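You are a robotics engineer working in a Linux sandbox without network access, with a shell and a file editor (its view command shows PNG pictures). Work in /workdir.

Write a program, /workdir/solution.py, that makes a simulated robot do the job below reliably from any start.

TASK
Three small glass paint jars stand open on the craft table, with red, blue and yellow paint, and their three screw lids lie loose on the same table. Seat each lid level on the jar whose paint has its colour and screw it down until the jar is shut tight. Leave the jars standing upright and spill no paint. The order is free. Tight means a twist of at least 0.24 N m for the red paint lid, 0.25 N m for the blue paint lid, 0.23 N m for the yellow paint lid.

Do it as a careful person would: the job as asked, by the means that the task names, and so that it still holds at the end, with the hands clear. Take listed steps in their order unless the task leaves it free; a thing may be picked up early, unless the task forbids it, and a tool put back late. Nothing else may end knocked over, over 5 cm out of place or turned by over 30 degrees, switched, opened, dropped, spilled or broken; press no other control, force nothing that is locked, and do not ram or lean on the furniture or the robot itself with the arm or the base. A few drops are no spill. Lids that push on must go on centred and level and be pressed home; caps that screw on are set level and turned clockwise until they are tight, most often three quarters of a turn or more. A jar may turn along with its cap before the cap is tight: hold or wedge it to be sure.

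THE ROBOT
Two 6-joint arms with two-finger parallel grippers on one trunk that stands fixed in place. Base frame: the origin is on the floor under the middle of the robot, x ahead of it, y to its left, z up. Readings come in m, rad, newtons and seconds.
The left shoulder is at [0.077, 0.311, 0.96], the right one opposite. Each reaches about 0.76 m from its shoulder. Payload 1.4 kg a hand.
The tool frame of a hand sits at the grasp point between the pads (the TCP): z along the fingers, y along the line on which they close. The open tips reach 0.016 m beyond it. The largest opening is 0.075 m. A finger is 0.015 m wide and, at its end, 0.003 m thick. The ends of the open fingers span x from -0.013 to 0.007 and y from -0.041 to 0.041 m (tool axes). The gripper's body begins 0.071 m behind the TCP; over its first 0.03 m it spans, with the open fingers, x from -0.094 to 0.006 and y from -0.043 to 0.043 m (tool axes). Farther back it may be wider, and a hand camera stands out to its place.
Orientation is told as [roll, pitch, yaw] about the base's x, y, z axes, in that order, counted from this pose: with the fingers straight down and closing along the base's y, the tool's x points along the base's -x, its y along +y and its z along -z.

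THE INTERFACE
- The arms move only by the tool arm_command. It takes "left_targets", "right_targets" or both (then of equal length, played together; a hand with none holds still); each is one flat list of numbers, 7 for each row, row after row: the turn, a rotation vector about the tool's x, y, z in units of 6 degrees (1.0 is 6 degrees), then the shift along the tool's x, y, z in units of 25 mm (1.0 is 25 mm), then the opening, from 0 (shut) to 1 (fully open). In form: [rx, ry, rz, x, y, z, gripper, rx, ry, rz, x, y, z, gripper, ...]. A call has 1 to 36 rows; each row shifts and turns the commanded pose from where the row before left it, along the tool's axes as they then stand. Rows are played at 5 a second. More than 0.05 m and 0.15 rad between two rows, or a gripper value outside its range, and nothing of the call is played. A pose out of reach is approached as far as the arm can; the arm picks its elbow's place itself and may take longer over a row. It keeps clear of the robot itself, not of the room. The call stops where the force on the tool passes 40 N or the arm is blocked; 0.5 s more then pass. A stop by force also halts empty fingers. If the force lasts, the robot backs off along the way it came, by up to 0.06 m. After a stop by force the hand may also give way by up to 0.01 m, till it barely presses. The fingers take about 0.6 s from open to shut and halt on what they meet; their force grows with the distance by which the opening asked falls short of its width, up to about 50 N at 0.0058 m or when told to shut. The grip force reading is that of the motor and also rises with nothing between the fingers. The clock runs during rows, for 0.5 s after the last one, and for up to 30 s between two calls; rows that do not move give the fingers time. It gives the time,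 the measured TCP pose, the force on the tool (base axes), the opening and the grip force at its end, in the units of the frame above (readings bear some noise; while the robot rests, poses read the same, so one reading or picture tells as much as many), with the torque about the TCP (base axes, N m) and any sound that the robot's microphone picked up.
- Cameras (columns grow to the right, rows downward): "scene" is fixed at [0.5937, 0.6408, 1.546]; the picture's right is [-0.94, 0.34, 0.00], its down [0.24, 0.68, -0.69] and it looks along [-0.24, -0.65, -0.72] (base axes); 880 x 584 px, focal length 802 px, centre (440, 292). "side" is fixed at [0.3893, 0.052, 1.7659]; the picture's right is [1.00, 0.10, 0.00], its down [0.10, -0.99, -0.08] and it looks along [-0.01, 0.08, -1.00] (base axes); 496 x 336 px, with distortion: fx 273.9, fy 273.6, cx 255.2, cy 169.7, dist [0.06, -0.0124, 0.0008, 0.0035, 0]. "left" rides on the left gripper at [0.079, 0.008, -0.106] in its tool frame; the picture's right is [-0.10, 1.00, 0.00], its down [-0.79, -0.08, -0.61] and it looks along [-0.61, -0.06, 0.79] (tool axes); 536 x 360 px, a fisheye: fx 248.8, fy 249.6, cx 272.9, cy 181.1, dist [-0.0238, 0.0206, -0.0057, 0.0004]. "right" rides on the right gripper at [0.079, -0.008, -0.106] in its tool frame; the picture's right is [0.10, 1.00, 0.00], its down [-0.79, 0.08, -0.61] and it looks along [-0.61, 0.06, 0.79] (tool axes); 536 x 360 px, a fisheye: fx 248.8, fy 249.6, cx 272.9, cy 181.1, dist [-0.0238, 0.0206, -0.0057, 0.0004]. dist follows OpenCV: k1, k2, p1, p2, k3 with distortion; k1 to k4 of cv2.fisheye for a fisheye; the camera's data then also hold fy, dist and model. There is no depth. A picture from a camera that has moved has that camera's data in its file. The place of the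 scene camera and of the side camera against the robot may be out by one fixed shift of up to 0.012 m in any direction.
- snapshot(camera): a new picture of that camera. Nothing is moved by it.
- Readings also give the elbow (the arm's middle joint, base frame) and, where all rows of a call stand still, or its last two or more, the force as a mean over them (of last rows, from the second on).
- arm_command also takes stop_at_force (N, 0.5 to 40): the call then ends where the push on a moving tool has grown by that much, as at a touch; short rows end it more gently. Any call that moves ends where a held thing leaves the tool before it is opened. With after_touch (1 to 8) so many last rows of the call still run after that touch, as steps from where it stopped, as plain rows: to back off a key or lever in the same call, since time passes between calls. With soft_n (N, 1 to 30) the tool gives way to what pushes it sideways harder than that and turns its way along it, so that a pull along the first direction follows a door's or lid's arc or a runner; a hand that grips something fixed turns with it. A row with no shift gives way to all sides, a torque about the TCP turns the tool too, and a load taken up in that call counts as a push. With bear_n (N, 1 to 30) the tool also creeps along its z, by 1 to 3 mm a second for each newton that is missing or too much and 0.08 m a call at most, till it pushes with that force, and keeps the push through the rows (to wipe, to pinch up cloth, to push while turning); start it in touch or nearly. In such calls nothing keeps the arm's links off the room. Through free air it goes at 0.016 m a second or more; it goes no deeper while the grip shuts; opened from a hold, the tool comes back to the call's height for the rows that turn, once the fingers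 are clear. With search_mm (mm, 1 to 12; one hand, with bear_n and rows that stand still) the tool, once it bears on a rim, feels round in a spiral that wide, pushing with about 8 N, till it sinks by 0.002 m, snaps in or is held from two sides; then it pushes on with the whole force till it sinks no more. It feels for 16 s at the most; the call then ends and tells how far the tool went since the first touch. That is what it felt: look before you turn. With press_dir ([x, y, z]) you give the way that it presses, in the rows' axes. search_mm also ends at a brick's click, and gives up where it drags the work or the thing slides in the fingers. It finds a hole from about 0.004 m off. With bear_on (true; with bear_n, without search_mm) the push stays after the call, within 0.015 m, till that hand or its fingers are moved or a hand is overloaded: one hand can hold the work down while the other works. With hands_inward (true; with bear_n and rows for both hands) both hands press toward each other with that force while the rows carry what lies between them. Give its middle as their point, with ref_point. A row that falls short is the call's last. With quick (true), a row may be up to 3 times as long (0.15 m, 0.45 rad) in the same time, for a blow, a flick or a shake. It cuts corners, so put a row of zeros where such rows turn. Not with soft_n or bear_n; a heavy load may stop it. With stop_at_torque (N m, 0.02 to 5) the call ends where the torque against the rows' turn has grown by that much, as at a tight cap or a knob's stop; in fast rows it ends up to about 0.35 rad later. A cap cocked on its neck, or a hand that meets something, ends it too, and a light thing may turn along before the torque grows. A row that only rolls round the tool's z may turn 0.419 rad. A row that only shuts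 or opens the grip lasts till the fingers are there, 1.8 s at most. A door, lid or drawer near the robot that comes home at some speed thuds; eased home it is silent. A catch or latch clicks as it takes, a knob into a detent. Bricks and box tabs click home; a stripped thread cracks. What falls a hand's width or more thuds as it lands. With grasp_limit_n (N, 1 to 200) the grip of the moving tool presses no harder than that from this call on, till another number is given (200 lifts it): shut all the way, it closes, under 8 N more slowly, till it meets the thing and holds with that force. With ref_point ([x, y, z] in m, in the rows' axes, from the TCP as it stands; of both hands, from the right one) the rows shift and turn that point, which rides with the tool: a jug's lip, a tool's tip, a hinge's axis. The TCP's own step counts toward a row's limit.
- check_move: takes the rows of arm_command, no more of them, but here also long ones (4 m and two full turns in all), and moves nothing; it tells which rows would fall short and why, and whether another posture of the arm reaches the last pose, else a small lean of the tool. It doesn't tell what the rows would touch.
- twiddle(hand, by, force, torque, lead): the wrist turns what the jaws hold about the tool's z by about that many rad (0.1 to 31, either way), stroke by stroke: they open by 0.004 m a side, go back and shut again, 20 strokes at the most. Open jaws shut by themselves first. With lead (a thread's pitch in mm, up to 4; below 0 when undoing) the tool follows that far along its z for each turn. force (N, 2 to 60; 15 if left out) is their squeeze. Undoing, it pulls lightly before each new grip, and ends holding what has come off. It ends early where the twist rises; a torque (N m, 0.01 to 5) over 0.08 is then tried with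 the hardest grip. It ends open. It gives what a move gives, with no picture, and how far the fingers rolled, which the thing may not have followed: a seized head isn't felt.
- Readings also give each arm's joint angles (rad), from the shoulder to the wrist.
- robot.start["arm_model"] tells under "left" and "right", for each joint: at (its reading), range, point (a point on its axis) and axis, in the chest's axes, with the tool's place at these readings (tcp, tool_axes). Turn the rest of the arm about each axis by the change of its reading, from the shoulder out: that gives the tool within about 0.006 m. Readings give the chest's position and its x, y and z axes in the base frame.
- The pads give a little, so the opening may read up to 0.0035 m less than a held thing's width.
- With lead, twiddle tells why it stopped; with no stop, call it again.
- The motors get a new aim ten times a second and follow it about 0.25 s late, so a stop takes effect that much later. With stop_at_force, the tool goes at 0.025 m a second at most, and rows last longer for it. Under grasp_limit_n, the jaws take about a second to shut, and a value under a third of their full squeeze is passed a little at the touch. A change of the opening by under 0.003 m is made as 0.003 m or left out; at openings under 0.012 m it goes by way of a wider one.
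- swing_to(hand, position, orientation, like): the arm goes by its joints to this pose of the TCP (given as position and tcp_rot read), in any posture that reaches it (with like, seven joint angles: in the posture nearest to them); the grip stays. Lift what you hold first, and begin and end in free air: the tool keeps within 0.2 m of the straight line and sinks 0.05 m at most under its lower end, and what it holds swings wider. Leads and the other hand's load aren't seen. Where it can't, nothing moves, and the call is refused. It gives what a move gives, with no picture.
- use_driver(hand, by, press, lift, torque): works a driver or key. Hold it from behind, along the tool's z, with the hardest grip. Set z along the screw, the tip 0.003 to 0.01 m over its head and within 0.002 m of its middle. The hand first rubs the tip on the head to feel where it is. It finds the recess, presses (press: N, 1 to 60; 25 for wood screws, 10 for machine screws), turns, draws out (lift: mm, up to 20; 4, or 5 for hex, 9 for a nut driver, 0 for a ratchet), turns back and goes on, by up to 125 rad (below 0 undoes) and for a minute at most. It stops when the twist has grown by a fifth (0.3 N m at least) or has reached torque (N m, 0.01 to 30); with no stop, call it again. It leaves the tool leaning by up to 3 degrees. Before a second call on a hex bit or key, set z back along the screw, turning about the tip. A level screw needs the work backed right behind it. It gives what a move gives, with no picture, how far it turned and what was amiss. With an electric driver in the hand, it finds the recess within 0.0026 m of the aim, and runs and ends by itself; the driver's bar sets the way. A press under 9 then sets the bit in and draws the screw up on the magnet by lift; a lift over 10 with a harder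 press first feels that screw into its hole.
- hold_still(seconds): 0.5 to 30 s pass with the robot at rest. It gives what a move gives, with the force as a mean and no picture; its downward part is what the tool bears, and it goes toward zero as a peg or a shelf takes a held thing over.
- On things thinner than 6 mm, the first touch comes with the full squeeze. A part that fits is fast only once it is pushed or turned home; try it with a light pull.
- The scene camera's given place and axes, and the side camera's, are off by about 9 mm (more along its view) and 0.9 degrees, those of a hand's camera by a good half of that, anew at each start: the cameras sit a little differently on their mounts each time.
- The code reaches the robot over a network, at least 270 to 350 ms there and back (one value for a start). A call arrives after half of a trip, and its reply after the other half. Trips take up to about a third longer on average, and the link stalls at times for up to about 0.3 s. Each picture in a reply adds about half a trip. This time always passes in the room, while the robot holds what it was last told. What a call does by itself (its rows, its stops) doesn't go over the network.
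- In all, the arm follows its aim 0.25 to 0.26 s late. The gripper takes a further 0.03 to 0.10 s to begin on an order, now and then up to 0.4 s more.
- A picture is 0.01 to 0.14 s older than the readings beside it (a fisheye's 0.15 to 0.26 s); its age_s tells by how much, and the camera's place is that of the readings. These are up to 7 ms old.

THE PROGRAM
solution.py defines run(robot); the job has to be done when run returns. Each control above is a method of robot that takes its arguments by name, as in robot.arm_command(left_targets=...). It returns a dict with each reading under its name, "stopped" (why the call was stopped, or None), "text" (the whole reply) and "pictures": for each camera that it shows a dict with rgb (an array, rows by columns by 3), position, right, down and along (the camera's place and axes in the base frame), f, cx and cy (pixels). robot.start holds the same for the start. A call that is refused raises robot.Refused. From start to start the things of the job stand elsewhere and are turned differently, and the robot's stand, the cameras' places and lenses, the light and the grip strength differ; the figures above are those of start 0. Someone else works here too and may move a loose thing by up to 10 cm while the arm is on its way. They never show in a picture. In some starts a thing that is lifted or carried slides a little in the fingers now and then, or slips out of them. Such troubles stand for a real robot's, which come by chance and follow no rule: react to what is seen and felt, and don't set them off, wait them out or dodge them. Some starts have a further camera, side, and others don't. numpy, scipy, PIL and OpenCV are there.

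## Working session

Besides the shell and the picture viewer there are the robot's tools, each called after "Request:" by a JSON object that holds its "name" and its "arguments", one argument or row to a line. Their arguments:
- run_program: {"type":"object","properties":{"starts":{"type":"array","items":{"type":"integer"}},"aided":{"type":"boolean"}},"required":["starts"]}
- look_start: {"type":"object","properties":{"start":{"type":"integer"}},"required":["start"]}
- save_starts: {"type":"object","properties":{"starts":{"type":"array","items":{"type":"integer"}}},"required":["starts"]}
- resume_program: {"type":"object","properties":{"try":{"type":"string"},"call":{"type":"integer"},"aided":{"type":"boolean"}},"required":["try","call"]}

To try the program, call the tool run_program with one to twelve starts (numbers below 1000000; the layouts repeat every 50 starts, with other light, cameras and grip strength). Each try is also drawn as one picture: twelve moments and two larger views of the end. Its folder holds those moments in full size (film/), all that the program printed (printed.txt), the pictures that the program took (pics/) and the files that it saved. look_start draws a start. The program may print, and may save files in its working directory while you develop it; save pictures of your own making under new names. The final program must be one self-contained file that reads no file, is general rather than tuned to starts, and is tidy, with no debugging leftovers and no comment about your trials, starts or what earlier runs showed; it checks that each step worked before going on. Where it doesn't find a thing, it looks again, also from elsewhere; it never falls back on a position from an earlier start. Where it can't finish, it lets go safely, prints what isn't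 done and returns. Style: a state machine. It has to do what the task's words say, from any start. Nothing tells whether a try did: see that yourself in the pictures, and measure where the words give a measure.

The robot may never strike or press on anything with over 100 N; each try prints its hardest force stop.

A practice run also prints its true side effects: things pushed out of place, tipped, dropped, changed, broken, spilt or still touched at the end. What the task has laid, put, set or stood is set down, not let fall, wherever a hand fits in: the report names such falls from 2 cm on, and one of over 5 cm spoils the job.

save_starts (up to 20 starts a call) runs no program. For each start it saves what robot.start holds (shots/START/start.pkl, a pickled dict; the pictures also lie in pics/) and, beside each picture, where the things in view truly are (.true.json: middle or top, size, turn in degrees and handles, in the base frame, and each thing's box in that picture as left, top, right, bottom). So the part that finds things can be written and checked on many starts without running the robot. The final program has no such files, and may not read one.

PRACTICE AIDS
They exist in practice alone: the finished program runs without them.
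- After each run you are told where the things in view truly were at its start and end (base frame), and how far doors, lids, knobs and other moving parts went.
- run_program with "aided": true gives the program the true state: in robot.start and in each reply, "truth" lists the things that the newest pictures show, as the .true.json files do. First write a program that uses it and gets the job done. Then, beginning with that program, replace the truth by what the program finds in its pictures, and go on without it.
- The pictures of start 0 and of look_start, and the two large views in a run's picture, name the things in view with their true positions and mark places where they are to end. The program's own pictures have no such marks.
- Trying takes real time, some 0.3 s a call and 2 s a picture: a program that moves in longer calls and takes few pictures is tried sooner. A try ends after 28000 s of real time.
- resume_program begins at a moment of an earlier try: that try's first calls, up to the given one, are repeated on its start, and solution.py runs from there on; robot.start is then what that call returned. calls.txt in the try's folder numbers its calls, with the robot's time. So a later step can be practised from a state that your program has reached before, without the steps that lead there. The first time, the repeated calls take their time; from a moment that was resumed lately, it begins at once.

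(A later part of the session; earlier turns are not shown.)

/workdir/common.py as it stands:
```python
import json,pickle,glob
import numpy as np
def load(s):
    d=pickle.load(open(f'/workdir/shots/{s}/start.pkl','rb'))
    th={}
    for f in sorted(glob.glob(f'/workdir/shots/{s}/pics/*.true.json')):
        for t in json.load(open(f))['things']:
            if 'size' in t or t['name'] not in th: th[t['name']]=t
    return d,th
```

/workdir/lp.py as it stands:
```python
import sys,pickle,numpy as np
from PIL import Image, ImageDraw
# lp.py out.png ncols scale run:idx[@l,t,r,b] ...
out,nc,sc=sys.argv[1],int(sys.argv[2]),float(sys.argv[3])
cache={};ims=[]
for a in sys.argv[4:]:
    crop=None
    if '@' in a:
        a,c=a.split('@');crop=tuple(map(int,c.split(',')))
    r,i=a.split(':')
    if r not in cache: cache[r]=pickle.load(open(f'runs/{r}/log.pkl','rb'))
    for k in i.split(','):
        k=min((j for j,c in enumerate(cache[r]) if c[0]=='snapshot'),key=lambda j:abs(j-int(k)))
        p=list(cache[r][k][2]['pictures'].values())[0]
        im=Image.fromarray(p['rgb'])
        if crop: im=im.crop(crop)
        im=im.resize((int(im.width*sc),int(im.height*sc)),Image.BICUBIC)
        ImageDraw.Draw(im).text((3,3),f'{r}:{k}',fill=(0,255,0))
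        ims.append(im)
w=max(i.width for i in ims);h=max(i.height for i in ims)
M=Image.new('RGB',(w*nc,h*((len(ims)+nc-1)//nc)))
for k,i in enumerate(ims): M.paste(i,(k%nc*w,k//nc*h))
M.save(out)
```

```bash
cd /workdir; grep -n "" runs/021_start30/dev.txt | sed -n 30,75p | cut -c1-260; cat c11.py
```

```text
30:[245s #122] move_jar blue
31:   look#125 l top 755.3 edge 319 | bl [ 1.1 -2.5 -4.4] m0.05 v0.9 s1.02 | bj [ 0.2 -2.5 -4.2] m0.10 v1.0 s1.02 | Tjar [449. -56. 794.] y90.0 t0 | Tlid [460.  20. 767.] y-90.0 t0
32:   look#139 l top 755.2 edge 319 | bl [ 6.1 -0.9 -4.6] m0.07 v1.0 s1.01 | bj [ 8.9 -2.9 -4.6] m0.17 v0.9 s0.96 | Tjar [378. 206. 799.] y118.0 t30 | Tlid [370. 255. 767.] y-70.0 t0
33:move_jar: the blue lid is no longer where it was
34:[283s #139] recover blue
35:[286s #141] fetch_lid blue
36:   look#143 l top 756.1 edge 319 | bl [ 5.  -4.8 -2.7] m0.03 v0.8 s1.02 | bj?  | Tjar [378. 206. 799.] y118.0 t29 | Tlid [370. 255. 767.] y-70.0 t0
37:   look#145 l top 756.7 edge 319 | bl [ 5.2 -5.1 -2.5] m0.09 v1.0 s1.00 | bj?  | Tjar [378. 206. 799.] y118.0 t29 | Tlid [370. 255. 767.] y-70.0 t0
38:[302s #150] seat_lid blue
39:   look#153 l top 755.7 edge 319 | bj [ 4.4 -3.7 -4.3] m0.12 v1.0 s1.02 | Tjar [374. 221. 794.] y110.0 t0 | Tlid [370. 207. 878.] y-2.0 t23
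40:seat_lid: the blue jar is no longer where it was
41:[308s #153] recover blue
42:[322s #159] fetch_lid blue
43:   look#161 l top 755.6 edge 320 | bl [ 4.5 -4.4 -4.2] m0.04 v1.0 s1.00 | bj [ 4.8 -4.6 -4.5] m0.11 v1.0 s0.99 | Tjar [374. 221. 794.] y110.0 t0 | Tlid [375. 137. 767.] y-89.0 t0
44:   look#163 l top 755.4 edge 320 | bl [ 3.9 -4.4 -4.5] m0.05 v1.0 s1.00 | bj [ 4.4 -4.5 -4.8] m0.12 v1.0 s1.00 | Tjar [374. 221. 794.] y110.0 t0 | Tlid [375. 137. 767.] y-89.0 t0
45:[338s #168] seat_lid blue
46:   look#171 l top 755.3 edge 320 | bj [ 4.5 -2.4 -4.9] m0.11 v1.0 s0.99 | Tjar [374. 221. 794.] y110.0 t0 | Tlid [362. 225. 877.] y-63.0 t22
47:   look#181 l top 755.3 edge 320 | bc [ 5.  -3.2 -4.8] m0.05 v1.0 s1.02 | Tjar [375. 221. 794.] y110.0 t0 | Tlid [375. 221. 827.] y-61.0 t0
48:[358s #181] hold_jar blue
49:   look#184 r top 755.8 edge 319 | bc [ 3.5 -3.7 -3.9] m0.09 v0.9 s0.97 | Tjar [375. 221. 794.] y110.0 t0 | Tlid [375. 221. 827.] y-61.0 t0
50:[378s #188] screw_lid blue
51:   look#190 l top 755.7 edge 319 | bc [ 3.3 -4.3 -4.5] m0.05 v1.0 s1.01 | Tjar [375. 221. 794.] y110.0 t0 | Tlid [375. 221. 827.] y-61.0 t0
52:   stroke#197 turned 52 [0.03, 0.1] False (-112.0, 0, 0.826) (110.0, 0)
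53:   stroke#202 turned 104 [0.06, 0.08] False (-162.0, 0, 0.826) (110.0, 0)
54:   stroke#207 turned 156 [0.08, 0.11] False (147.0, 0, 0.825) (110.0, 0)
55:   stroke#212 turned 208 [0.09, 0.11] False (95.0, 0, 0.825) (110.0, 0)
56:   stroke#217 turned 260 [0.09, 0.34] False (46.0, 0, 0.824) (109.0, 0)
57:   stroke#223 turned 278 [0.32, 0.43, 0.57] True (33.0, 0, 0.824) (109.0, 0)
58:   stroke#228 turned 290 [0.42, 0.77] True (28.0, 0, 0.824) (108.0, 0)
59:[452s #228] release_jar blue
60:   look#233 r top 755.1 edge 319 | bc [ 3.  -3.7 -6.2] m0.07 v0.9 s0.95 | Tjar [379. 219. 794.] y109.0 t0 | Tlid [379. 219. 824.] y28.0 t0
61:[462s #233] return_jar blue
62:[462s #233] move_jar blue
63:   look#236 l top 755.3 edge 319 | bc [ 0.8 -3.3 -4.4] m0.05 v1.0 s0.99 | Tjar [379. 219. 794.] y109.0 t0 | Tlid [379. 219. 824.] y28.0 t0
64:   look#249 l top 754.8 edge 319 | bc [-4.4 -0.8 -5.6] m0.04 v1.0 s0.99 | Tjar [453. -54. 794.] y89.0 t0 | Tlid [453. -54. 824.] y9.0 t0
65:[497s #249] bring_jar red
66:[497s #249] move_jar red
67:   look#251 l top 754.9 edge 319 | rl  | rj [ 1.1 -4.2 -4.6] m0.09 v1.0 s0.99 | Tjar [538.  55. 794.] y-32.0 t0 | Tlid [470. 170. 767.] y-90.0 t0
68:   look#264 l top 754.9 edge 319 | rl [ 1.3 -4.4 -6.1] m0.05 v0.7 s0.99 | rj [ 2.3 -3.9 -5.6] m0.11 v1.0 s1.00 | Tjar [368. 213. 794.] y-24.0 t0 | Tlid [470. 170. 767.] y-90.0 t0
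69:[525s #264] fetch_lid red
70:   look#266 l top 754.9 edge 319 | rl [ 2.9 -5.5 -4.8] m0.05 v1.0 s0.99 | rj  | Tjar [368. 213. 794.] y-24.0 t0 | Tlid [470. 170. 767.] y-90.0 t0
71:   look#268 l top 754.9 edge 319 | rl [ 2.4 -5.5 -5.1] m0.05 v1.0 s0.99 | rj  | Tjar [368. 213. 794.] y-24.0 t0 | Tlid [470. 170. 767.] y-90.0 t0
72:[543s #274] seat_lid red
73:   look#277 l top 754.9 edge 319 | rj [ 2.7 -4.1 -5.7] m0.09 v0.9 s0.99 | Tjar [368. 213. 794.] y-24.0 t0 | Tlid [355. 216. 877.] y-89.0 t22
74:   look#287 l top 754.9 edge 319 | rc [ 5.3 -4.4 -5.1] m0.07 v1.0 s1.01 | Tjar [367. 212. 794.] y-24.0 t0 | Tlid [367. 212. 827.] y-88.0 t0
75:[563s #287] hold_jar red
import pickle,sys,numpy as np
np.set_printoptions(precision=1,suppress=True,linewidth=200)
# c11.py run first last name...
L=pickle.load(open(f'runs/{sys.argv[1]}/log.pkl','rb'))
for i in range(int(sys.argv[2]),int(sys.argv[3])+1):
    n,kw,r=L[i]
    tr={t['name']:t for t in r.get('truth',[])}
    o=''
    for nm in sys.argv[4:]:
        t=tr.get({'r':'red','b':'blue','y':'yellow'}[nm[0]]+' paint '+{'j':'jar','l':'lid'}[nm[1]])
        o+=f" | {nm} "+(f"{np.array(t['centre'])*1e3} y{t['yaw']:.0f} t{t['tilt']}" if t else '-')
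    if n!='arm_command': print(i,n,kw,o); continue
    h='left' if 'left_targets' in kw else 'right'; rows=np.reshape(kw[h+'_targets'],(-1,7))
    ex=[l for l in r['text'].split('\n') if not l.startswith(('time_s', 'left_', 'right_', 'chest', 'right joints', 'left joints')) and l.strip()]
    print(i,h[0],f"t{r['time_s']}",len(rows),np.array(r[h+'_position'])*1e3,np.degrees(r[h+'_tcp_rot']).round(),'w',r[h+'_grip_width'],'F',r[h+'_force'],o,' '.join(ex)[:100])
```

```bash
cd /workdir; python3 c11.py 021_start30 122 153 bj bl rl
```

```text
122 snapshot {'camera': 'right'}  | bj [449. -56. 794.] y90 t0 | bl [460.  20. 767.] y-90 t0 | rl [470. 170. 767.] y-90 t0
123 r t252.5 17 [ 252.1 -420.5 1020. ] [-1.  1.  1.] w 0.0716 F [3.1, 0.1, 1.5]  | bj [449. -56. 794.] y90 t0 | bl - | rl [470. 170. 767.] y-90 t0 
124 l t257.3 19 [450.1 -48.3 862.6] [  1. -20. -39.] w 0.0716 F [-4.7, 5.0, -0.7]  | bj [449. -56. 794.] y90 t0 | bl [460.  20. 767.] y-90 t0 | rl [470. 170. 767.] y-90 t0 
125 snapshot {'camera': 'left'}  | bj [449. -56. 794.] y90 t0 | bl [460.  20. 767.] y-90 t0 | rl [470. 170. 767.] y-90 t0
126 l t259.1 1 [448.6 -50.6 852.2] [  1. -20. -39.] w 0.0716 F [3.7, -3.0, 0.7]  | bj [449. -56. 794.] y90 t0 | bl [460.  20. 767.] y-90 t0 | rl [470. 170. 767.] y-90 t0 
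127 l t260.2 1 [447.6 -52.4 851.2] [  1. -20. -39.] w 0.0716 F [-8.0, 9.2, -1.5]  | bj [449. -56. 794.] y90 t0 | bl [460.  20. 767.] y-90 t0 | rl [470. 170. 767.] y-90 t0 
128 l t262.6 7 [446.7 -53.6 798.1] [  1. -20. -38.] w 0.0716 F [-5.8, 6.3, 1.5]  | bj [449. -56. 794.] y90 t0 | bl [460.  20. 767.] y-90 t0 | rl [470. 170. 767.] y-90 t0 
129 l t264.5 1 [446.6 -53.5 797.8] [  1. -20. -38.] w 0.0504 F [1.8, -1.8, 2.6]  | bj [449. -56. 794.] y90 t0 | bl [460.  20. 767.] y-90 t0 | rl [470. 170. 767.] y-90 t0 
130 l t266.4 5 [443.7 -49.7 812.7] [  1. -19. -38.] w 0.0504 F [0.1, -1.1, -3.7]  | bj [445. -53. 808.] y90 t1 | bl [460.  20. 767.] y-90 t0 | rl [470. 170. 767.] y-90 t0 
131 l t268.8 7 [447.8   5.1 820.8] [  1. -21. -33.] w 0.0502 F [-3.4, 3.4, -0.2]  | bj [449.   0. 809.] y94 t2 | bl [460.  20. 767.] y-90 t0 | rl [470. 170. 767.] y-90 t0 
132 l t271.1 7 [407.9  75.4 820. ] [  0. -21. -29.] w 0.0502 F [5.2, -5.1, 0.2]  | bj [409.  70. 809.] y98 t2 | bl [419.  90. 767.] y-86 t0 | rl [470. 170. 767.] y-90 t0 
133 l t273.4 7 [366.1 146.7 819.5] [  0. -21. -22.] w 0.0502 F [1.9, -1.3, 0.1]  | bj [368. 142. 809.] y105 t2 | bl [375. 163. 767.] y-80 t0 | rl [470. 170. 767.] y-90 t0 
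134 l t275.8 7 [366.3 211.1 818.7] [  0. -20. -12.] w 0.0502 F [2.9, -2.1, -0.2]  | bj [369. 207. 809.] y115 t2 | bl [372. 228. 767.] y-70 t0 | rl [470. 170. 767.] y-90 t0 
135 l t276.8 1 [366.1 211.8 818.6] [  1. -20. -12.] w 0.0502 F [-1.3, -1.1, 2.3]  | bj [369. 207. 809.] y115 t2 | bl [372. 228. 767.] y-70 t0 | rl [470. 170. 767.] y-90 t0 
136 l t279.1 7 [371.1 210.7 815.8] [  0. -21. -12.] w 0.05 F [-6.7, -0.2, 21.2]  | bj [373. 206. 808.] y118 t1 | bl [372. 228. 767.] y-70 t0 | rl [470. 170. 767.] y-90 t0 
137 l t280.4 1 [359.6 216.4 789.3] [  1. -18. -12.] w 0.0718 F [-1.3, -0.9, 0.3]  | bj [377. 206. 799.] y118 t30 | bl [370. 255. 767.] y-70 t0 | rl [470. 170. 767.] y-90 t0 
138 l t282.6 6 [357.7 218.7 863.8] [  1. -17. -12.] w 0.0718 F [-0.8, -0.1, -3.6]  | bj [378. 206. 799.] y118 t30 | bl [370. 255. 767.] y-70 t0 | rl [470. 170. 767.] y-90 t0 
139 snapshot {'camera': 'left'}  | bj [378. 206. 799.] y118 t30 | bl [370. 255. 767.] y-70 t0 | rl [470. 170. 767.] y-90 t0
140 r t284.5 1 [ 251.5 -420.8 1019.5] [-1.  1.  1.] w 0.0716 F [2.4, -0.5, 0.5]  | bj [378. 206. 799.] y118 t29 | bl [370. 255. 767.] y-70 t0 | rl [470. 170. 767.] y-90 t0 
141 l t285.5 1 [355.9 219.2 866.3] [  1. -17. -12.] w 0.0718 F [-2.0, -0.1, -1.9]  | bj [378. 206. 799.] y118 t29 | bl [370. 255. 767.] y-70 t0 | rl [470. 170. 767.] y-90 t0 
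142 l t291.2 18 [364.4 268.8 864. ] [ -3. -18. -78.] w 0.0637 F [-4.0, -1.5, 0.1]  | bj [378. 206. 799.] y118 t29 | bl [370. 255. 767.] y-70 t0 | rl [470. 170. 767.] y-90 t0 
143 snapshot {'camera': 'left'}  | bj [378. 206. 799.] y118 t29 | bl [370. 255. 767.] y-70 t0 | rl [470. 170. 767.] y-90 t0
144 l t294.1 4 [366.8 266.3 815.4] [ -3. -18. -79.] w 0.0637 F [3.6, 0.6, -0.1]  | bj [378. 206. 799.] y118 t29 | bl [370. 255. 767.] y-70 t0 | rl [470. 170. 767.] y-90 t0 
145 snapshot {'camera': 'left'}  | bj [378. 206. 799.] y118 t29 | bl [370. 255. 767.] y-70 t0 | rl [470. 170. 767.] y-90 t0
146 l t296.3 2 [367.1 265.7 799.9] [ -3. -19. -79.] w 0.0637 F [0.2, 1.4, 1.2]  | bj [378. 206. 799.] y118 t29 | bl [370. 255. 767.] y-70 t0 | rl [470. 170. 767.] y-90 t0 
147 l t297.8 3 [366.2 264.2 777.9] [ -3. -18. -79.] w 0.0637 F [-0.1, 0.8, 1.8]  | bj [378. 206. 799.] y118 t29 | bl [370. 255. 767.] y-70 t0 | rl [470. 170. 767.] y-90 t0 
148 l t299.6 1 [366.1 264.  777.6] [ -2. -18. -79.] w 0.0427 F [0.6, 1.4, 1.1]  | bj [378. 206. 799.] y118 t30 | bl [370. 255. 768.] y-70 t0 | rl [470. 170. 767.] y-90 t0 
149 l t301.0 2 [363.8 264.8 783.8] [ -3. -18. -79.] w 0.0427 F [3.5, 0.6, -3.7]  | bj [378. 202. 799.] y121 t36 | bl [367. 255. 773.] y-70 t1 | rl [470. 170. 767.] y-90 t0 
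150 l t302.5 3 [367.5 275.9 781.9] [ -2. -18. -77.] w 0.0427 F [1.5, -1.0, 0.1]  | bj [377. 210. 799.] y118 t24 | bl [372. 266. 772.] y-68 t0 | rl [470. 170. 767.] y-90 t0 
151 l t304.6 6 [367.1 277.4 869.8] [ -2. -18. -77.] w 0.0427 F [0.6, 0.2, -2.8]  | bj [374. 221. 794.] y110 t0 | bl [371. 268. 859.] y-68 t0 | rl [470. 170. 767.] y-90 t0 
152 l t308.5 15 [362.  211.9 881.1] [ -1. -42. -12.] w 0.0427 F [5.2, -0.1, 0.8]  | bj [374. 221. 794.] y110 t0 | bl [370. 207. 878.] y-2 t23 | rl [470. 170. 767.] y-90 t0 
153 snapshot {'camera': 'left'}  | bj [374. 221. 794.] y110 t0 | bl [370. 207. 878.] y-2 t23 | rl [470. 170. 767.] y-90 t0
```

```bash
cd /workdir; cat t3.py; grep -n -B3 -A6 "did not get down" runs/021_start0/dev.txt | cut -c1-250; grep -n -B4 -A6 "cannot be made" runs/021_start8/dev.txt | cut -c1-250
```

```text
import sys,time
exec(''.join(open(f'src/{f}.py').read() for f in ('a_head','b_arm','c_vision','d_map','e_plan')))
from common import load
np.set_printoptions(precision=3,suppress=True,linewidth=200)
class RB: pass
def setup(s):
    d,th=load(s); rb=RB(); rb.start=d
    arms=[Arm(rb,'right'),Arm(rb,'left')]; M=Map(arms); b=np.array(th['blue paint lid']['centre']); M.edge=b[0]-0.14; M.slant=0
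    for a in arms: a.mount=Pose(np.array([0.079,a.side*0.008,-0.106]),np.eye(3))
    for t in M.things:
        t.expect_at(th[f'{t.colour} paint {t.kind}']['centre'] if f'{t.colour} paint {t.kind}' in th else b+[0.01,0.15,0])
    return arms,M,Planner(M)
def desc(t): return f'{t.grasp.arm.name[0]} s{t.grasp.swing:.0f} t{t.grasp.tilt} lift{t.lift} n{len(t.path)}' if t else 'NONE'
if __name__=='__main__':
  for s in map(int,sys.argv[1:]):
    arms,M,P=setup(s)
    for c in HUES:
        t0=time.time(); jar,lid=M.jars[c],M.lids[c]; home=M.foot(jar)
        turner=min(arms,key=lambda a:length(M.foot(lid)-a.pivots[0])); o=f'{s} {c[0]} {turner.name[0]} '
        if not P.station(turner,jar,home,0.01):
            W=P.work_places(turner,jar); t=P.trip(jar,W,arms); o+=f'W{len(W)} jar[{desc(t)}]'
            if not t: print(o,'!!!!'); continue
            jar.expect_at(t.path[-1])
        f=M.foot(jar); st=P.station(turner,jar,f,0.003); o+=f' at {f[:2]} hd {st and (int(st.heading),st.tilt,round(float(st.room),3))}'
        t=P.trip(lid,P.places_round(lid,f,0.06,0.11),[turner],21); o+=f' lid[{desc(t)}]'
        if t: o+=f' hook {P.hook_heading(t.grasp,jar)}'[:11]
        lid.on_table=False; jar.kind='capped'
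        if length(f-home)>0.02:
            t=P.trip(jar,P.places_round(jar,home,0,0.03),arms); o+=f' back[{desc(t)}]'
            if t: jar.expect_at(t.path[-1]); o+=f' {length(t.path[-1]-home):.3f}'
        print(o,f'{time.time()-t0:.1f}s',flush=True)
53-[404s #198] bring_jar red
54-[404s #198] move_jar red
55-   look#201 l top 757.5 edge 322 | rl [ 0.2  5.8 -2.7] m0.04 v1.0 s0.98 | rj [-0.9  5.6 -3.4] m0.11 v1.0 s1.00 | Tjar [559. 230. 794.] y-33.0 t0 | Tlid [470. 170. 767.] y-90.0 t0
56:move_jar: the fingers did not get down round the red jar
57-[422s #205] recover red
58-[425s #207] bring_jar red
59-[425s #207] move_jar red
60-   look#209 l top 757.5 edge 322 | rl [ 0.4  5.  -2.5] m0.04 v1.0 s0.98 | rj [-0.5  4.4 -3. ] m0.11 v1.0 s1.00 | Tjar [559. 230. 794.] y-33.0 t0 | Tlid [470. 170. 767.] y-90.0 t0
61:move_jar: the fingers did not get down round the red jar
62-[435s #213] recover red
63-[438s #215] bring_jar red
64-[438s #215] move_jar red
65-   look#217 l top 757.4 edge 322 | rl [ 0.5  6.3 -3.1] m0.04 v1.0 s0.99 | rj [-0.7  6.7 -3.2] m0.11 v1.0 s1.00 | Tjar [559. 230. 794.] y-33.0 t0 | Tlid [470. 170. 767.] y-90.0 t0
66-   look#230 l top 757.3 edge 322 | rl [-0.   3.2 -2.4] m0.06 v1.0 s0.96 | rj [-0.1  2.7 -2.8] m0.11 v1.0 s1.00 | Tjar [371. 237. 794.] y-37.0 t0 | Tlid [470. 170. 767.] y-90.0 t0
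67-[463s #230] fetch_lid red
49-[391s #205] bring_jar red
50-[391s #205] move_jar red
51-   look#207 l top 760.7 edge 324 | rl  | rj [-1.4 25.6 -0.4] m0.10 v1.0 s0.99 | Tjar [571. 107. 794.] y84.0 t0 | Tlid [470. 170. 767.] y-90.0 t0
52-   look#220 l top 760.9 edge 324 | rl [-5.7 19.7  0.2] m0.04 v0.9 s0.99 | rj?  | Tjar [369. 136. 794.] y76.0 t0 | Tlid [470. 170. 767.] y-90.0 t0
53:move_jar: the red jar cannot be made out
54-[418s #220] recover red
55-[421s #222] search red
56-   look#224 l top 760.9 edge 324 | rl [-5.6 17.4  0.3] m0.16 v0.8 s0.91 | rj [-3.  12.3  0.6] m0.19 v1.0 s0.91 | Tjar [369. 136. 794.] y76.0 t0 | Tlid [470. 170. 767.] y-90.0 t0
57-[427s #224] fetch_lid red
58-   look#226 l top 760.8 edge 322 | rl [-6.1 20.9  0.5] m0.07 v1.0 s0.97 | rj [-2.7 15.   0.3] m0.16 v1.0 s0.99 | Tjar [369. 136. 794.] y76.0 t0 | Tlid [470. 170. 767.] y-90.0 t0
59-   look#228 l top 760.4 edge 322 | rl [-5.5 20.3  0.5] m0.07 v1.0 s0.98 | rj [-2.2 14.5  0.2] m0.16 v1.0 s0.99 | Tjar [369. 136. 794.] y76.0 t0 | Tlid [470. 170. 767.] y-90.0 t0
```

```bash
cd /workdir; python3 c11.py 021_start0 199 222 rj; tail -4 runs/021_start0/dev.txt;  tail -4 runs/021_start8/dev.txt; grep look runs/021_start8/dev.txt | cut -c1-200
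```

```text
199 r t410.9 16 [ 244.1 -424.4 1019.2] [-0.  1.  3.] w 0.0715 F [4.8, -3.7, 3.3]  | rj [559. 230. 794.] y-33 t0 
200 l t414.6 14 [548.2 239.7 866.8] [ -1. -13.  -1.] w 0.0718 F [-7.7, 1.9, -0.9]  | rj [559. 230. 794.] y-33 t0 
201 snapshot {'camera': 'left'}  | rj [559. 230. 794.] y-33 t0
202 l t416.8 2 [547.4 237.  848.8] [ -0. -13.  -2.] w 0.0718 F [6.0, 0.4, 2.0]  | rj [559. 230. 794.] y-33 t0 
203 l t417.9 1 [544.4 233.4 845.2] [ -0. -12.  -3.] w 0.0718 F [1.5, 0.1, 1.0]  | rj [559. 230. 794.] y-33 t0 
204 l t419.1 1 [542.9 233.1 844.4] [ -0. -12.  -3.] w 0.0718 F [-5.0, 1.1, -0.3]  | rj [559. 230. 794.] y-33 t0 
205 l t421.6 7 [540.4 233.1 784.2] [  0. -11.  -4.] w 0.0718 F [7.3, -0.5, 0.0]  | rj [559. 230. 794.] y-33 t0 
206 r t422.7 1 [ 243.7 -424.6 1018.7] [-0.  1.  3.] w 0.0715 F [-0.3, 0.9, 0.7]  | rj [559. 230. 794.] y-33 t0 
207 l t424.7 6 [525.8 234.8 857.7] [ 0. -9. -4.] w 0.0718 F [1.4, 0.7, -2.4]  | rj [559. 230. 794.] y-33 t0 
208 l t428.4 4 [544.2 232.1 856.5] [  0. -11.  -5.] w 0.0718 F [-6.7, 1.8, -0.4]  | rj [559. 230. 794.] y-33 t0 
209 snapshot {'camera': 'left'}  | rj [559. 230. 794.] y-33 t0
210 l t430.4 1 [543.5 229.9 840.9] [  0. -11.  -5.] w 0.0718 F [-10.9, 2.6, -0.4]  | rj [559. 230. 794.] y-33 t0 
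211 l t431.6 2 [538.7 230.  836.3] [  0. -10.  -5.] w 0.0718 F [-4.6, 0.1, 0.2]  | rj [559. 230. 794.] y-33 t0 
212 l t432.9 2 [539.6 229.7 836.8] [  0. -10.  -5.] w 0.0718 F [1.3, -1.6, 0.1]  | rj [559. 230. 794.] y-33 t0 
213 l t435.0 6 [540.6 229.3 785.9] [  1. -11.  -6.] w 0.0718 F [3.7, -0.6, 1.2]  | rj [559. 230. 794.] y-33 t0 
214 r t436.0 1 [ 244.2 -424.9 1018.8] [-0.  1.  3.] w 0.0715 F [4.1, -0.5, 2.9]  | rj [559. 230. 794.] y-33 t0 
215 l t438.1 6 [529.1 231.6 860. ] [ 1. -8. -6.] w 0.0718 F [-2.2, 0.0, -3.2]  | rj [559. 230. 794.] y-33 t0 
216 l t441.6 3 [550.2 229.4 864.9] [  0. -12.  -5.] w 0.0718 F [-6.2, 0.6, -0.3]  | rj [559. 230. 794.] y-33 t0 
217 snapshot {'camera': 'left'}  | rj [559. 230. 794.] y-33 t0
218 l t443.5 1 [546.9 230.6 844.4] [  0. -12.  -5.] w 0.0718 F [-3.6, 0.2, 0.8]  | rj [559. 230. 794.] y-33 t0 
219 l t444.6 1 [548.5 231.3 846.4] [  0. -12.  -5.] w 0.0718 F [-7.3, 1.2, -0.5]  | rj [559. 230. 794.] y-33 t0 
220 l t445.6 1 [553.3 230.  848.5] [  0. -13.  -5.] w 0.0718 F [9.8, -1.0, -0.7]  | rj [559. 230. 794.] y-33 t0 
221 l t447.9 7 [551.9 230.2 796. ] [  0. -13.  -5.] w 0.0718 F [-0.6, -0.8, 1.8]  | rj [559. 230. 794.] y-33 t0 
222 l t449.7 1 [552.4 230.2 795.9] [  0. -13.  -5.] w 0.0514 F [-4.0, 1.2, 1.2]  | rj [559. 229. 794.] y-33 t0 
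Done: the red jar is shut tight.
right [ 0.  -0.5 -0.5 -1.1 -1.2  2.9  0.1  0.1  0.7] [ 1.1  4.4 -4.1]
left [-0.8 -0.4 -0.4  0.  -0.9 -2.7  0.1  0.   0.5] [ 1.1 -1.6 -8.7]
troubles {'red': 2} cpu 36
Done: the red jar is shut tight.
right [ 2.9 -0.9 -0.7 -3.9 -0.3 -6.1  0.1  0.   0.6] [  5.    0.6 -10.2]
left [-3.1 -1.1  0.6  2.2 -0.   0.7  0.1  0.   0.6] [ 4.   1.3 -6.7]
troubles {'red': 1} cpu 37
   look#21 r top 759.5 edge 322 | yl [18.6 17.  -0.1] m0.04 v1.0 s1.00 | yj [16.5 11.  -0.1] m0.05 v0.6 s1.00 | Tjar [ 403. -191.  794.] y-23.0 t0 | Tlid [ 510. -210.  767.] y-90.0 t0
   look#23 r top 758.5 edge 322 | yl [18.7 16.9 -1.5] m0.04 v1.0 s1.00 | yj [16.5 10.5 -1.1] m0.07 v0.5 s1.00 | Tjar [ 403. -191.  794.] y-23.0 t0 | Tlid [ 510. -210.  767.] y-90.0 t0
   look#31 r top 757.5 edge 322 | yj [16.1 11.1 -2.6] m0.08 v1.0 s1.00 | Tjar [ 403. -191.  794.] y-23.0 t0 | Tlid [ 391. -199.  878.] y-84.0 t23
   look#42 r top 757.5 edge 322 | yc [16.4 11.5 -2.5] m0.06 v1.0 s1.03 | Tjar [ 404. -190.  794.] y-23.0 t0 | Tlid [ 404. -190.  827.] y-84.0 t0
   look#45 l top 758.3 edge 327 | yc [14.9 11.4 -1.1] m0.13 v1.0 s1.02 | Tjar [ 404. -190.  794.] y-23.0 t0 | Tlid [ 404. -190.  827.] y-84.0 t0
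   look#52 r top 758.4 edge 327 | yc [14.5 14.1 -2. ] m0.06 v1.0 s1.02 | Tjar [ 404. -190.  794.] y-22.0 t0 | Tlid [ 404. -190.  827.] y-84.0 t0
   look#96 l top 758.1 edge 327 | yc [14.3 13.3 -3.2] m0.11 v0.9 s1.00 | Tjar [ 403. -194.  794.] y-23.0 t0 | Tlid [ 403. -194.  824.] y5.0 t0
   look#99 r top 757.8 edge 325 | bl  | bj [ 5.6 22.  -1.5] m0.11 v1.0 s0.99 | Tjar [542.  28. 794.] y17.0 t0 | Tlid [460.  20. 767.] y-90.0 t0
   look#111 r top 757.2 edge 325 | bl  | bj [-3.5 15.7 -2.2] m0.09 v1.0 s1.02 | Tjar [368. 165. 794.] y39.0 t0 | Tlid [460.  20. 767.] y-90.0 t0
   look#114 l top 757.2 edge 325 | bl [ 3.5 19.6 -2.5] m0.05 v1.0 s0.97 | bj  | Tjar [368. 165. 794.] y39.0 t0 | Tlid [460.  20. 767.] y-90.0 t0
   look#116 l top 756.8 edge 325 | bl [ 4.3 20.6 -2.9] m0.04 v1.0 s1.00 | bj  | Tjar [368. 165. 794.] y39.0 t0 | Tlid [460.  20. 767.] y-90.0 t0
   look#126 l top 759.6 edge 325 | bj [-3.6 13.2  0.8] m0.10 v0.9 s0.95 | Tjar [368. 165. 794.] y39.0 t0 | Tlid [354. 172. 872.] y-81.0 t22
   look#136 l top 759.4 edge 325 | bc [-3.1 11.7 -0.3] m0.05 v1.0 s1.01 | Tjar [368. 165. 794.] y39.0 t0 | Tlid [368. 165. 827.] y-78.0 t0
   look#139 r top 760.1 edge 323 | bc [-3.8 12.9 -0. ] m0.13 v0.8 s0.99 | Tjar [368. 165. 794.] y39.0 t0 | Tlid [368. 165. 827.] y-78.0 t0
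   look#147 l top 760.0 edge 323 | bc [-2.9 13.6  0.2] m0.07 v1.0 s1.02 | Tjar [368. 165. 794.] y39.0 t0 | Tlid [368. 165. 827.] y-78.0 t0
   look#191 r top 760.0 edge 323 | bc [-3.5 12.9 -1.7] m0.09 v0.8 s0.95 | Tjar [372. 163. 794.] y37.0 t0 | Tlid [372. 163. 824.] y10.0 t0
   look#194 l top 760.8 edge 323 | bc [-7.3 13.7  1.1] m0.04 v1.0 s0.97 | Tjar [372. 163. 794.] y37.0 t0 | Tlid [372. 163. 824.] y10.0 t0
   look#205 l top 760.6 edge 323 | bc [ 1.4 24.5  0.2] m0.05 v1.0 s0.97 | Tjar [546.  25. 794.] y31.0 t0 | Tlid [546.  25. 824.] y4.0 t0
   look#207 l top 760.7 edge 324 | rl  | rj [-1.4 25.6 -0.4] m0.10 v1.0 s0.99 | Tjar [571. 107. 794.] y84.0 t0 | Tlid [470. 170. 767.] y-90.0 t0
   look#220 l top 760.9 edge 324 | rl [-5.7 19.7  0.2] m0.04 v0.9 s0.99 | rj?  | Tjar [369. 136. 794.] y76.0 t0 | Tlid [470. 170. 767.] y-90.0 t0
   look#224 l top 760.9 edge 324 | rl [-5.6 17.4  0.3] m0.16 v0.8 s0.91 | rj [-3.  12.3  0.6] m0.19 v1.0 s0.91 | Tjar [369. 136. 794.] y76.0 t0 | Tlid [470. 170. 767.] y-90.0 t0
   look#226 l top 760.8 edge 322 | rl [-6.1 20.9  0.5] m0.07 v1.0 s0.97 | rj [-2.7 15.   0.3] m0.16 v1.0 s0.99 | Tjar [369. 136. 794.] y76.0 t0 | Tlid [470. 170. 767.] y-90.0 t0
   look#228 l top 760.4 edge 322 | rl [-5.5 20.3  0.5] m0.07 v1.0 s0.98 | rj [-2.2 14.5  0.2] m0.16 v1.0 s0.99 | Tjar [369. 136. 794.] y76.0 t0 | Tlid [470. 170. 767.] y-90.0 t0
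   look#236 l top 760.6 edge 322 | rj [-3.5 12.4  1.1] m0.12 v1.0 s0.97 | Tjar [369. 136. 794.] y76.0 t0 | Tlid [361. 142. 874.] y-102.0 t22
   look#246 l top 760.6 edge 322 | rc [-2.9 12.8  0.5] m0.05 v1.0 s0.99 | Tjar [370. 134. 794.] y77.0 t0 | Tlid [370. 134. 827.] y-101.0 t0
   look#249 r top 760.9 edge 322 | rc [-3.  13.9  0.7] m0.12 v0.8 s0.99 | Tjar [370. 134. 794.] y77.0 t0 | Tlid [370. 134. 827.] y-101.0 t0
   look#255 l top 761.1 edge 322 | rc [-2.5 15.2  1.2] m0.08 v1.0 s0.99 | Tjar [370. 134. 794.] y77.0 t0 | Tlid [370. 134. 827.] y-101.0 t0
   look#297 r top 760.6 edge 322 | rc [-3.6 15.4 -0.8] m0.08 v0.8 s0.96 | Tjar [374. 132. 794.] y75.0 t0 | Tlid [374. 132. 824.] y-13.0 t0
   look#300 l top 761.2 edge 322 | rc [-6.5 14.6  1.6] m0.04 v1.0 s0.97 | Tjar [374. 132. 794.] y75.0 t0 | Tlid [374. 132. 824.] y-13.0 t0
   look#312 l top 761.2 edge 322 | rc [-4.3 24.6  1.1] m0.05 v1.0 s0.96 | Tjar [574. 106. 794.] y83.0 t0 | Tlid [574. 106. 824.] y-5.0 t0
```

```bash
cd /workdir; (python3 t3.py $(seq 0 19) > /tmp/t3a.txt &  python3 t3.py $(seq 20 39) > /tmp/t3b.txt; wait); cat /tmp/t3a.txt /tmp/t3b.txt | grep "lift0.0[28]\|NONE" | cut -c1-200; python3 lp.py /tmp/a.png 2 1.5 021_start8:220,224
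```

```text
(no output)
```

```bash
cd /workdir; cat l1.py; cat rp.py; python3 l1.py 021_start0 left 150 222; head -3 /tmp/t3a.txt; wc -l /tmp/t3?.txt
```

```text
"""rest leads: summed aim against the readings"""
from rp import *
np.set_printoptions(precision=1,suppress=True,linewidth=200)
def series(run,name):
    m,f=load(run); arm=m.Arm(f,name); aim=arm.chain(arm.motors)[0]; q=arm.motors.copy(); mark=q.copy(); sg=np.zeros(6); out=[]
    for i,(n,kw,r) in enumerate(f.L):
        if n!='arm_command' or name+'_targets' not in kw: continue
        if r['stopped']: break
        rows=np.reshape(kw[name+'_targets'],(-1,7)); q0=q.copy()
        for row in rows:
            aim=aim.carrying(m.Pose(row[3:6]*0.025,m.turn(row[:3]*np.radians(6))))
            q=arm.nearest(aim,q)[0]; mv=np.abs(q-mark)>2e-3; sg=np.where(mv,np.sign(q-mark),sg); mark=np.where(mv,q,mark)
        arm.read(r)
        pose,piv,ax=arm.chain(arm.motors); J=np.cross(ax,pose.p-piv).T
        txt=[l for l in r['text'].split('\n') if not l.startswith(('time_s', 'left_', 'right_', 'chest', 'right joints', 'left joints')) and l.strip()]
        out.append(dict(i=i,res=q-arm.motors-sg*arm.LAG,sg=sg.copy(),J=J,p=pose.p,R=pose.R,ax=ax,n=len(rows),dq=np.abs(q-q0).max(),w=arm.width,txt=txt,q=q.copy()))
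    return out
if __name__=='__main__':
    for d in series(sys.argv[1],sys.argv[2])[int(sys.argv[3]):int(sys.argv[4])]:
        if d['dq']>0: print(d['i'],d['n'],(d['p']*1e3).round(),d['res']*1e3,d['J']@d['res']*1e3,' '.join(d['txt'])[:60])
"""offline replay of a logged run with that run's own program"""
import pickle,sys,types,io,contextlib,numpy as np
class End(BaseException): pass
class Fake:
    class Refused(Exception): pass
    def __init__(s,L): s.L=L; s.i=0; s.start=L[0][2]
    def __getattr__(s,name):
        def call(**kw):
            s.i+=1
            if s.i>=len(s.L) or s.L[s.i][0]!=name: raise End()
            return s.L[s.i][2]
        return call
def load(run,src=None):
    m=types.ModuleType('m'); exec(compile(open(src or f'runs/{run}/solution.py').read(),'sol','exec'),m.__dict__)
    return m,Fake(pickle.load(open(f'runs/{run}/log.pkl','rb')))
def truth(r,colour,kind):
    for t in r.get('truth',[]):
        if t['name']==f'{colour} paint {kind}': return t
295 3 [378. 235. 832.] [  47.8   74.4 -131.5   85.    66.1 -154.5] [ 8.9 -2.  -0. ] 
296 3 [379. 235. 832.] [  51.9   73.7 -131.2   84.4   70.1 -159.3] [ 8.4 -2.2 -0.2] 
298 1 [379. 237. 835.] [  48.6   61.  -124.6   81.3   55.3 -115.2] [10.5 -4.3  3.7] 
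299 1 [378. 238. 834.] [  50.8   76.7 -129.2   74.3   51.5 -108. ] [12.  -5.6 -0.3] 
301 2 [380. 236. 834.] [  52.3   78.4 -123.5   77.6   63.7 -154.5] [ 6.9 -3.  -2.5] 
303 3 [377. 237. 867.] [  47.    66.  -130.5   74.7   52.8 -110.2] [12.6 -4.   4.8] 
304 18 [ 246.  414. 1018.] [  81.8  139.2 -188.6   33.5   38.6  -81.5] [41.1 11.5 14. ] 
309 11 [371. 235. 867.] [  27.9   50.5  -66.5   35.5   14.8 -140.6] [ 9.3 -2.2  0.5] 
311 2 [374. 234. 852.] [  26.3   47.4  -64.1   36.4   12.  -139.8] [ 8.7 -2.1  0.3] 
312 7 [373. 233. 798.] [  22.7   38.6  -57.4   37.     2.2 -147.7] [ 7.5 -2.  -0.3] 
314 2 [368. 234. 801.] [  25.2   19.5  -71.1   41.1    4.4 -146.3] [14.9 -4.   8.2] 
315 7 [430. 235. 801.] [  43.2   43.2  -90.    56.     3.3 -124.6] [ 11.9 -12.4   3.8] 
316 7 [500. 233. 802.] [  59.    61.6 -126.    73.8    5.5 -104.5] [ 12.5 -22.9   3.4] 
317 6 [554. 230. 804.] [  66.   101.8 -203.7  107.7   12.3  -97.8] [ 14.5 -28.9   2.5] 
318 2 [554. 229. 798.] [  66.3   97.2 -180.5   87.4    7.3  -96. ] [ 13.1 -29.8  -1.3] 
320 5 [558. 229. 876.] [  73.   139.7 -304.5  161.3   15.4  -89.5] [ 16.2 -32.8  11.5] 
322 14 [ 249.  418. 1019.] [  86.2  139.7 -186.4   38.3   33.   -73.2] [40.9  8.5 13.2] 
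0 y r  at [ 0.403 -0.156] hd (-30, 82, 0.012) lid[r s0 t5 lift0.007 n7] hook 22.78 0.3s
0 b l W10 jar[r s0 t21 lift0.007 n33] at [0.37 0.15] hd (50, 82, 0.012) lid[l s0 t13 lift0.007 n11] hook -25.8 back[r s0 t21 lift0.007 n26] 0.000 2.1s
0 r l W10 jar[l s0 t13 lift0.007 n21] at [0.37 0.24] hd (50, 82, 0.015) lid[l s0 t5 lift0.007 n8] hook -10.9 back[l s0 t13 lift0.007 n21] 0.000 1.5s
   60 /tmp/t3a.txt
   60 /tmp/t3b.txt
  120 total
```

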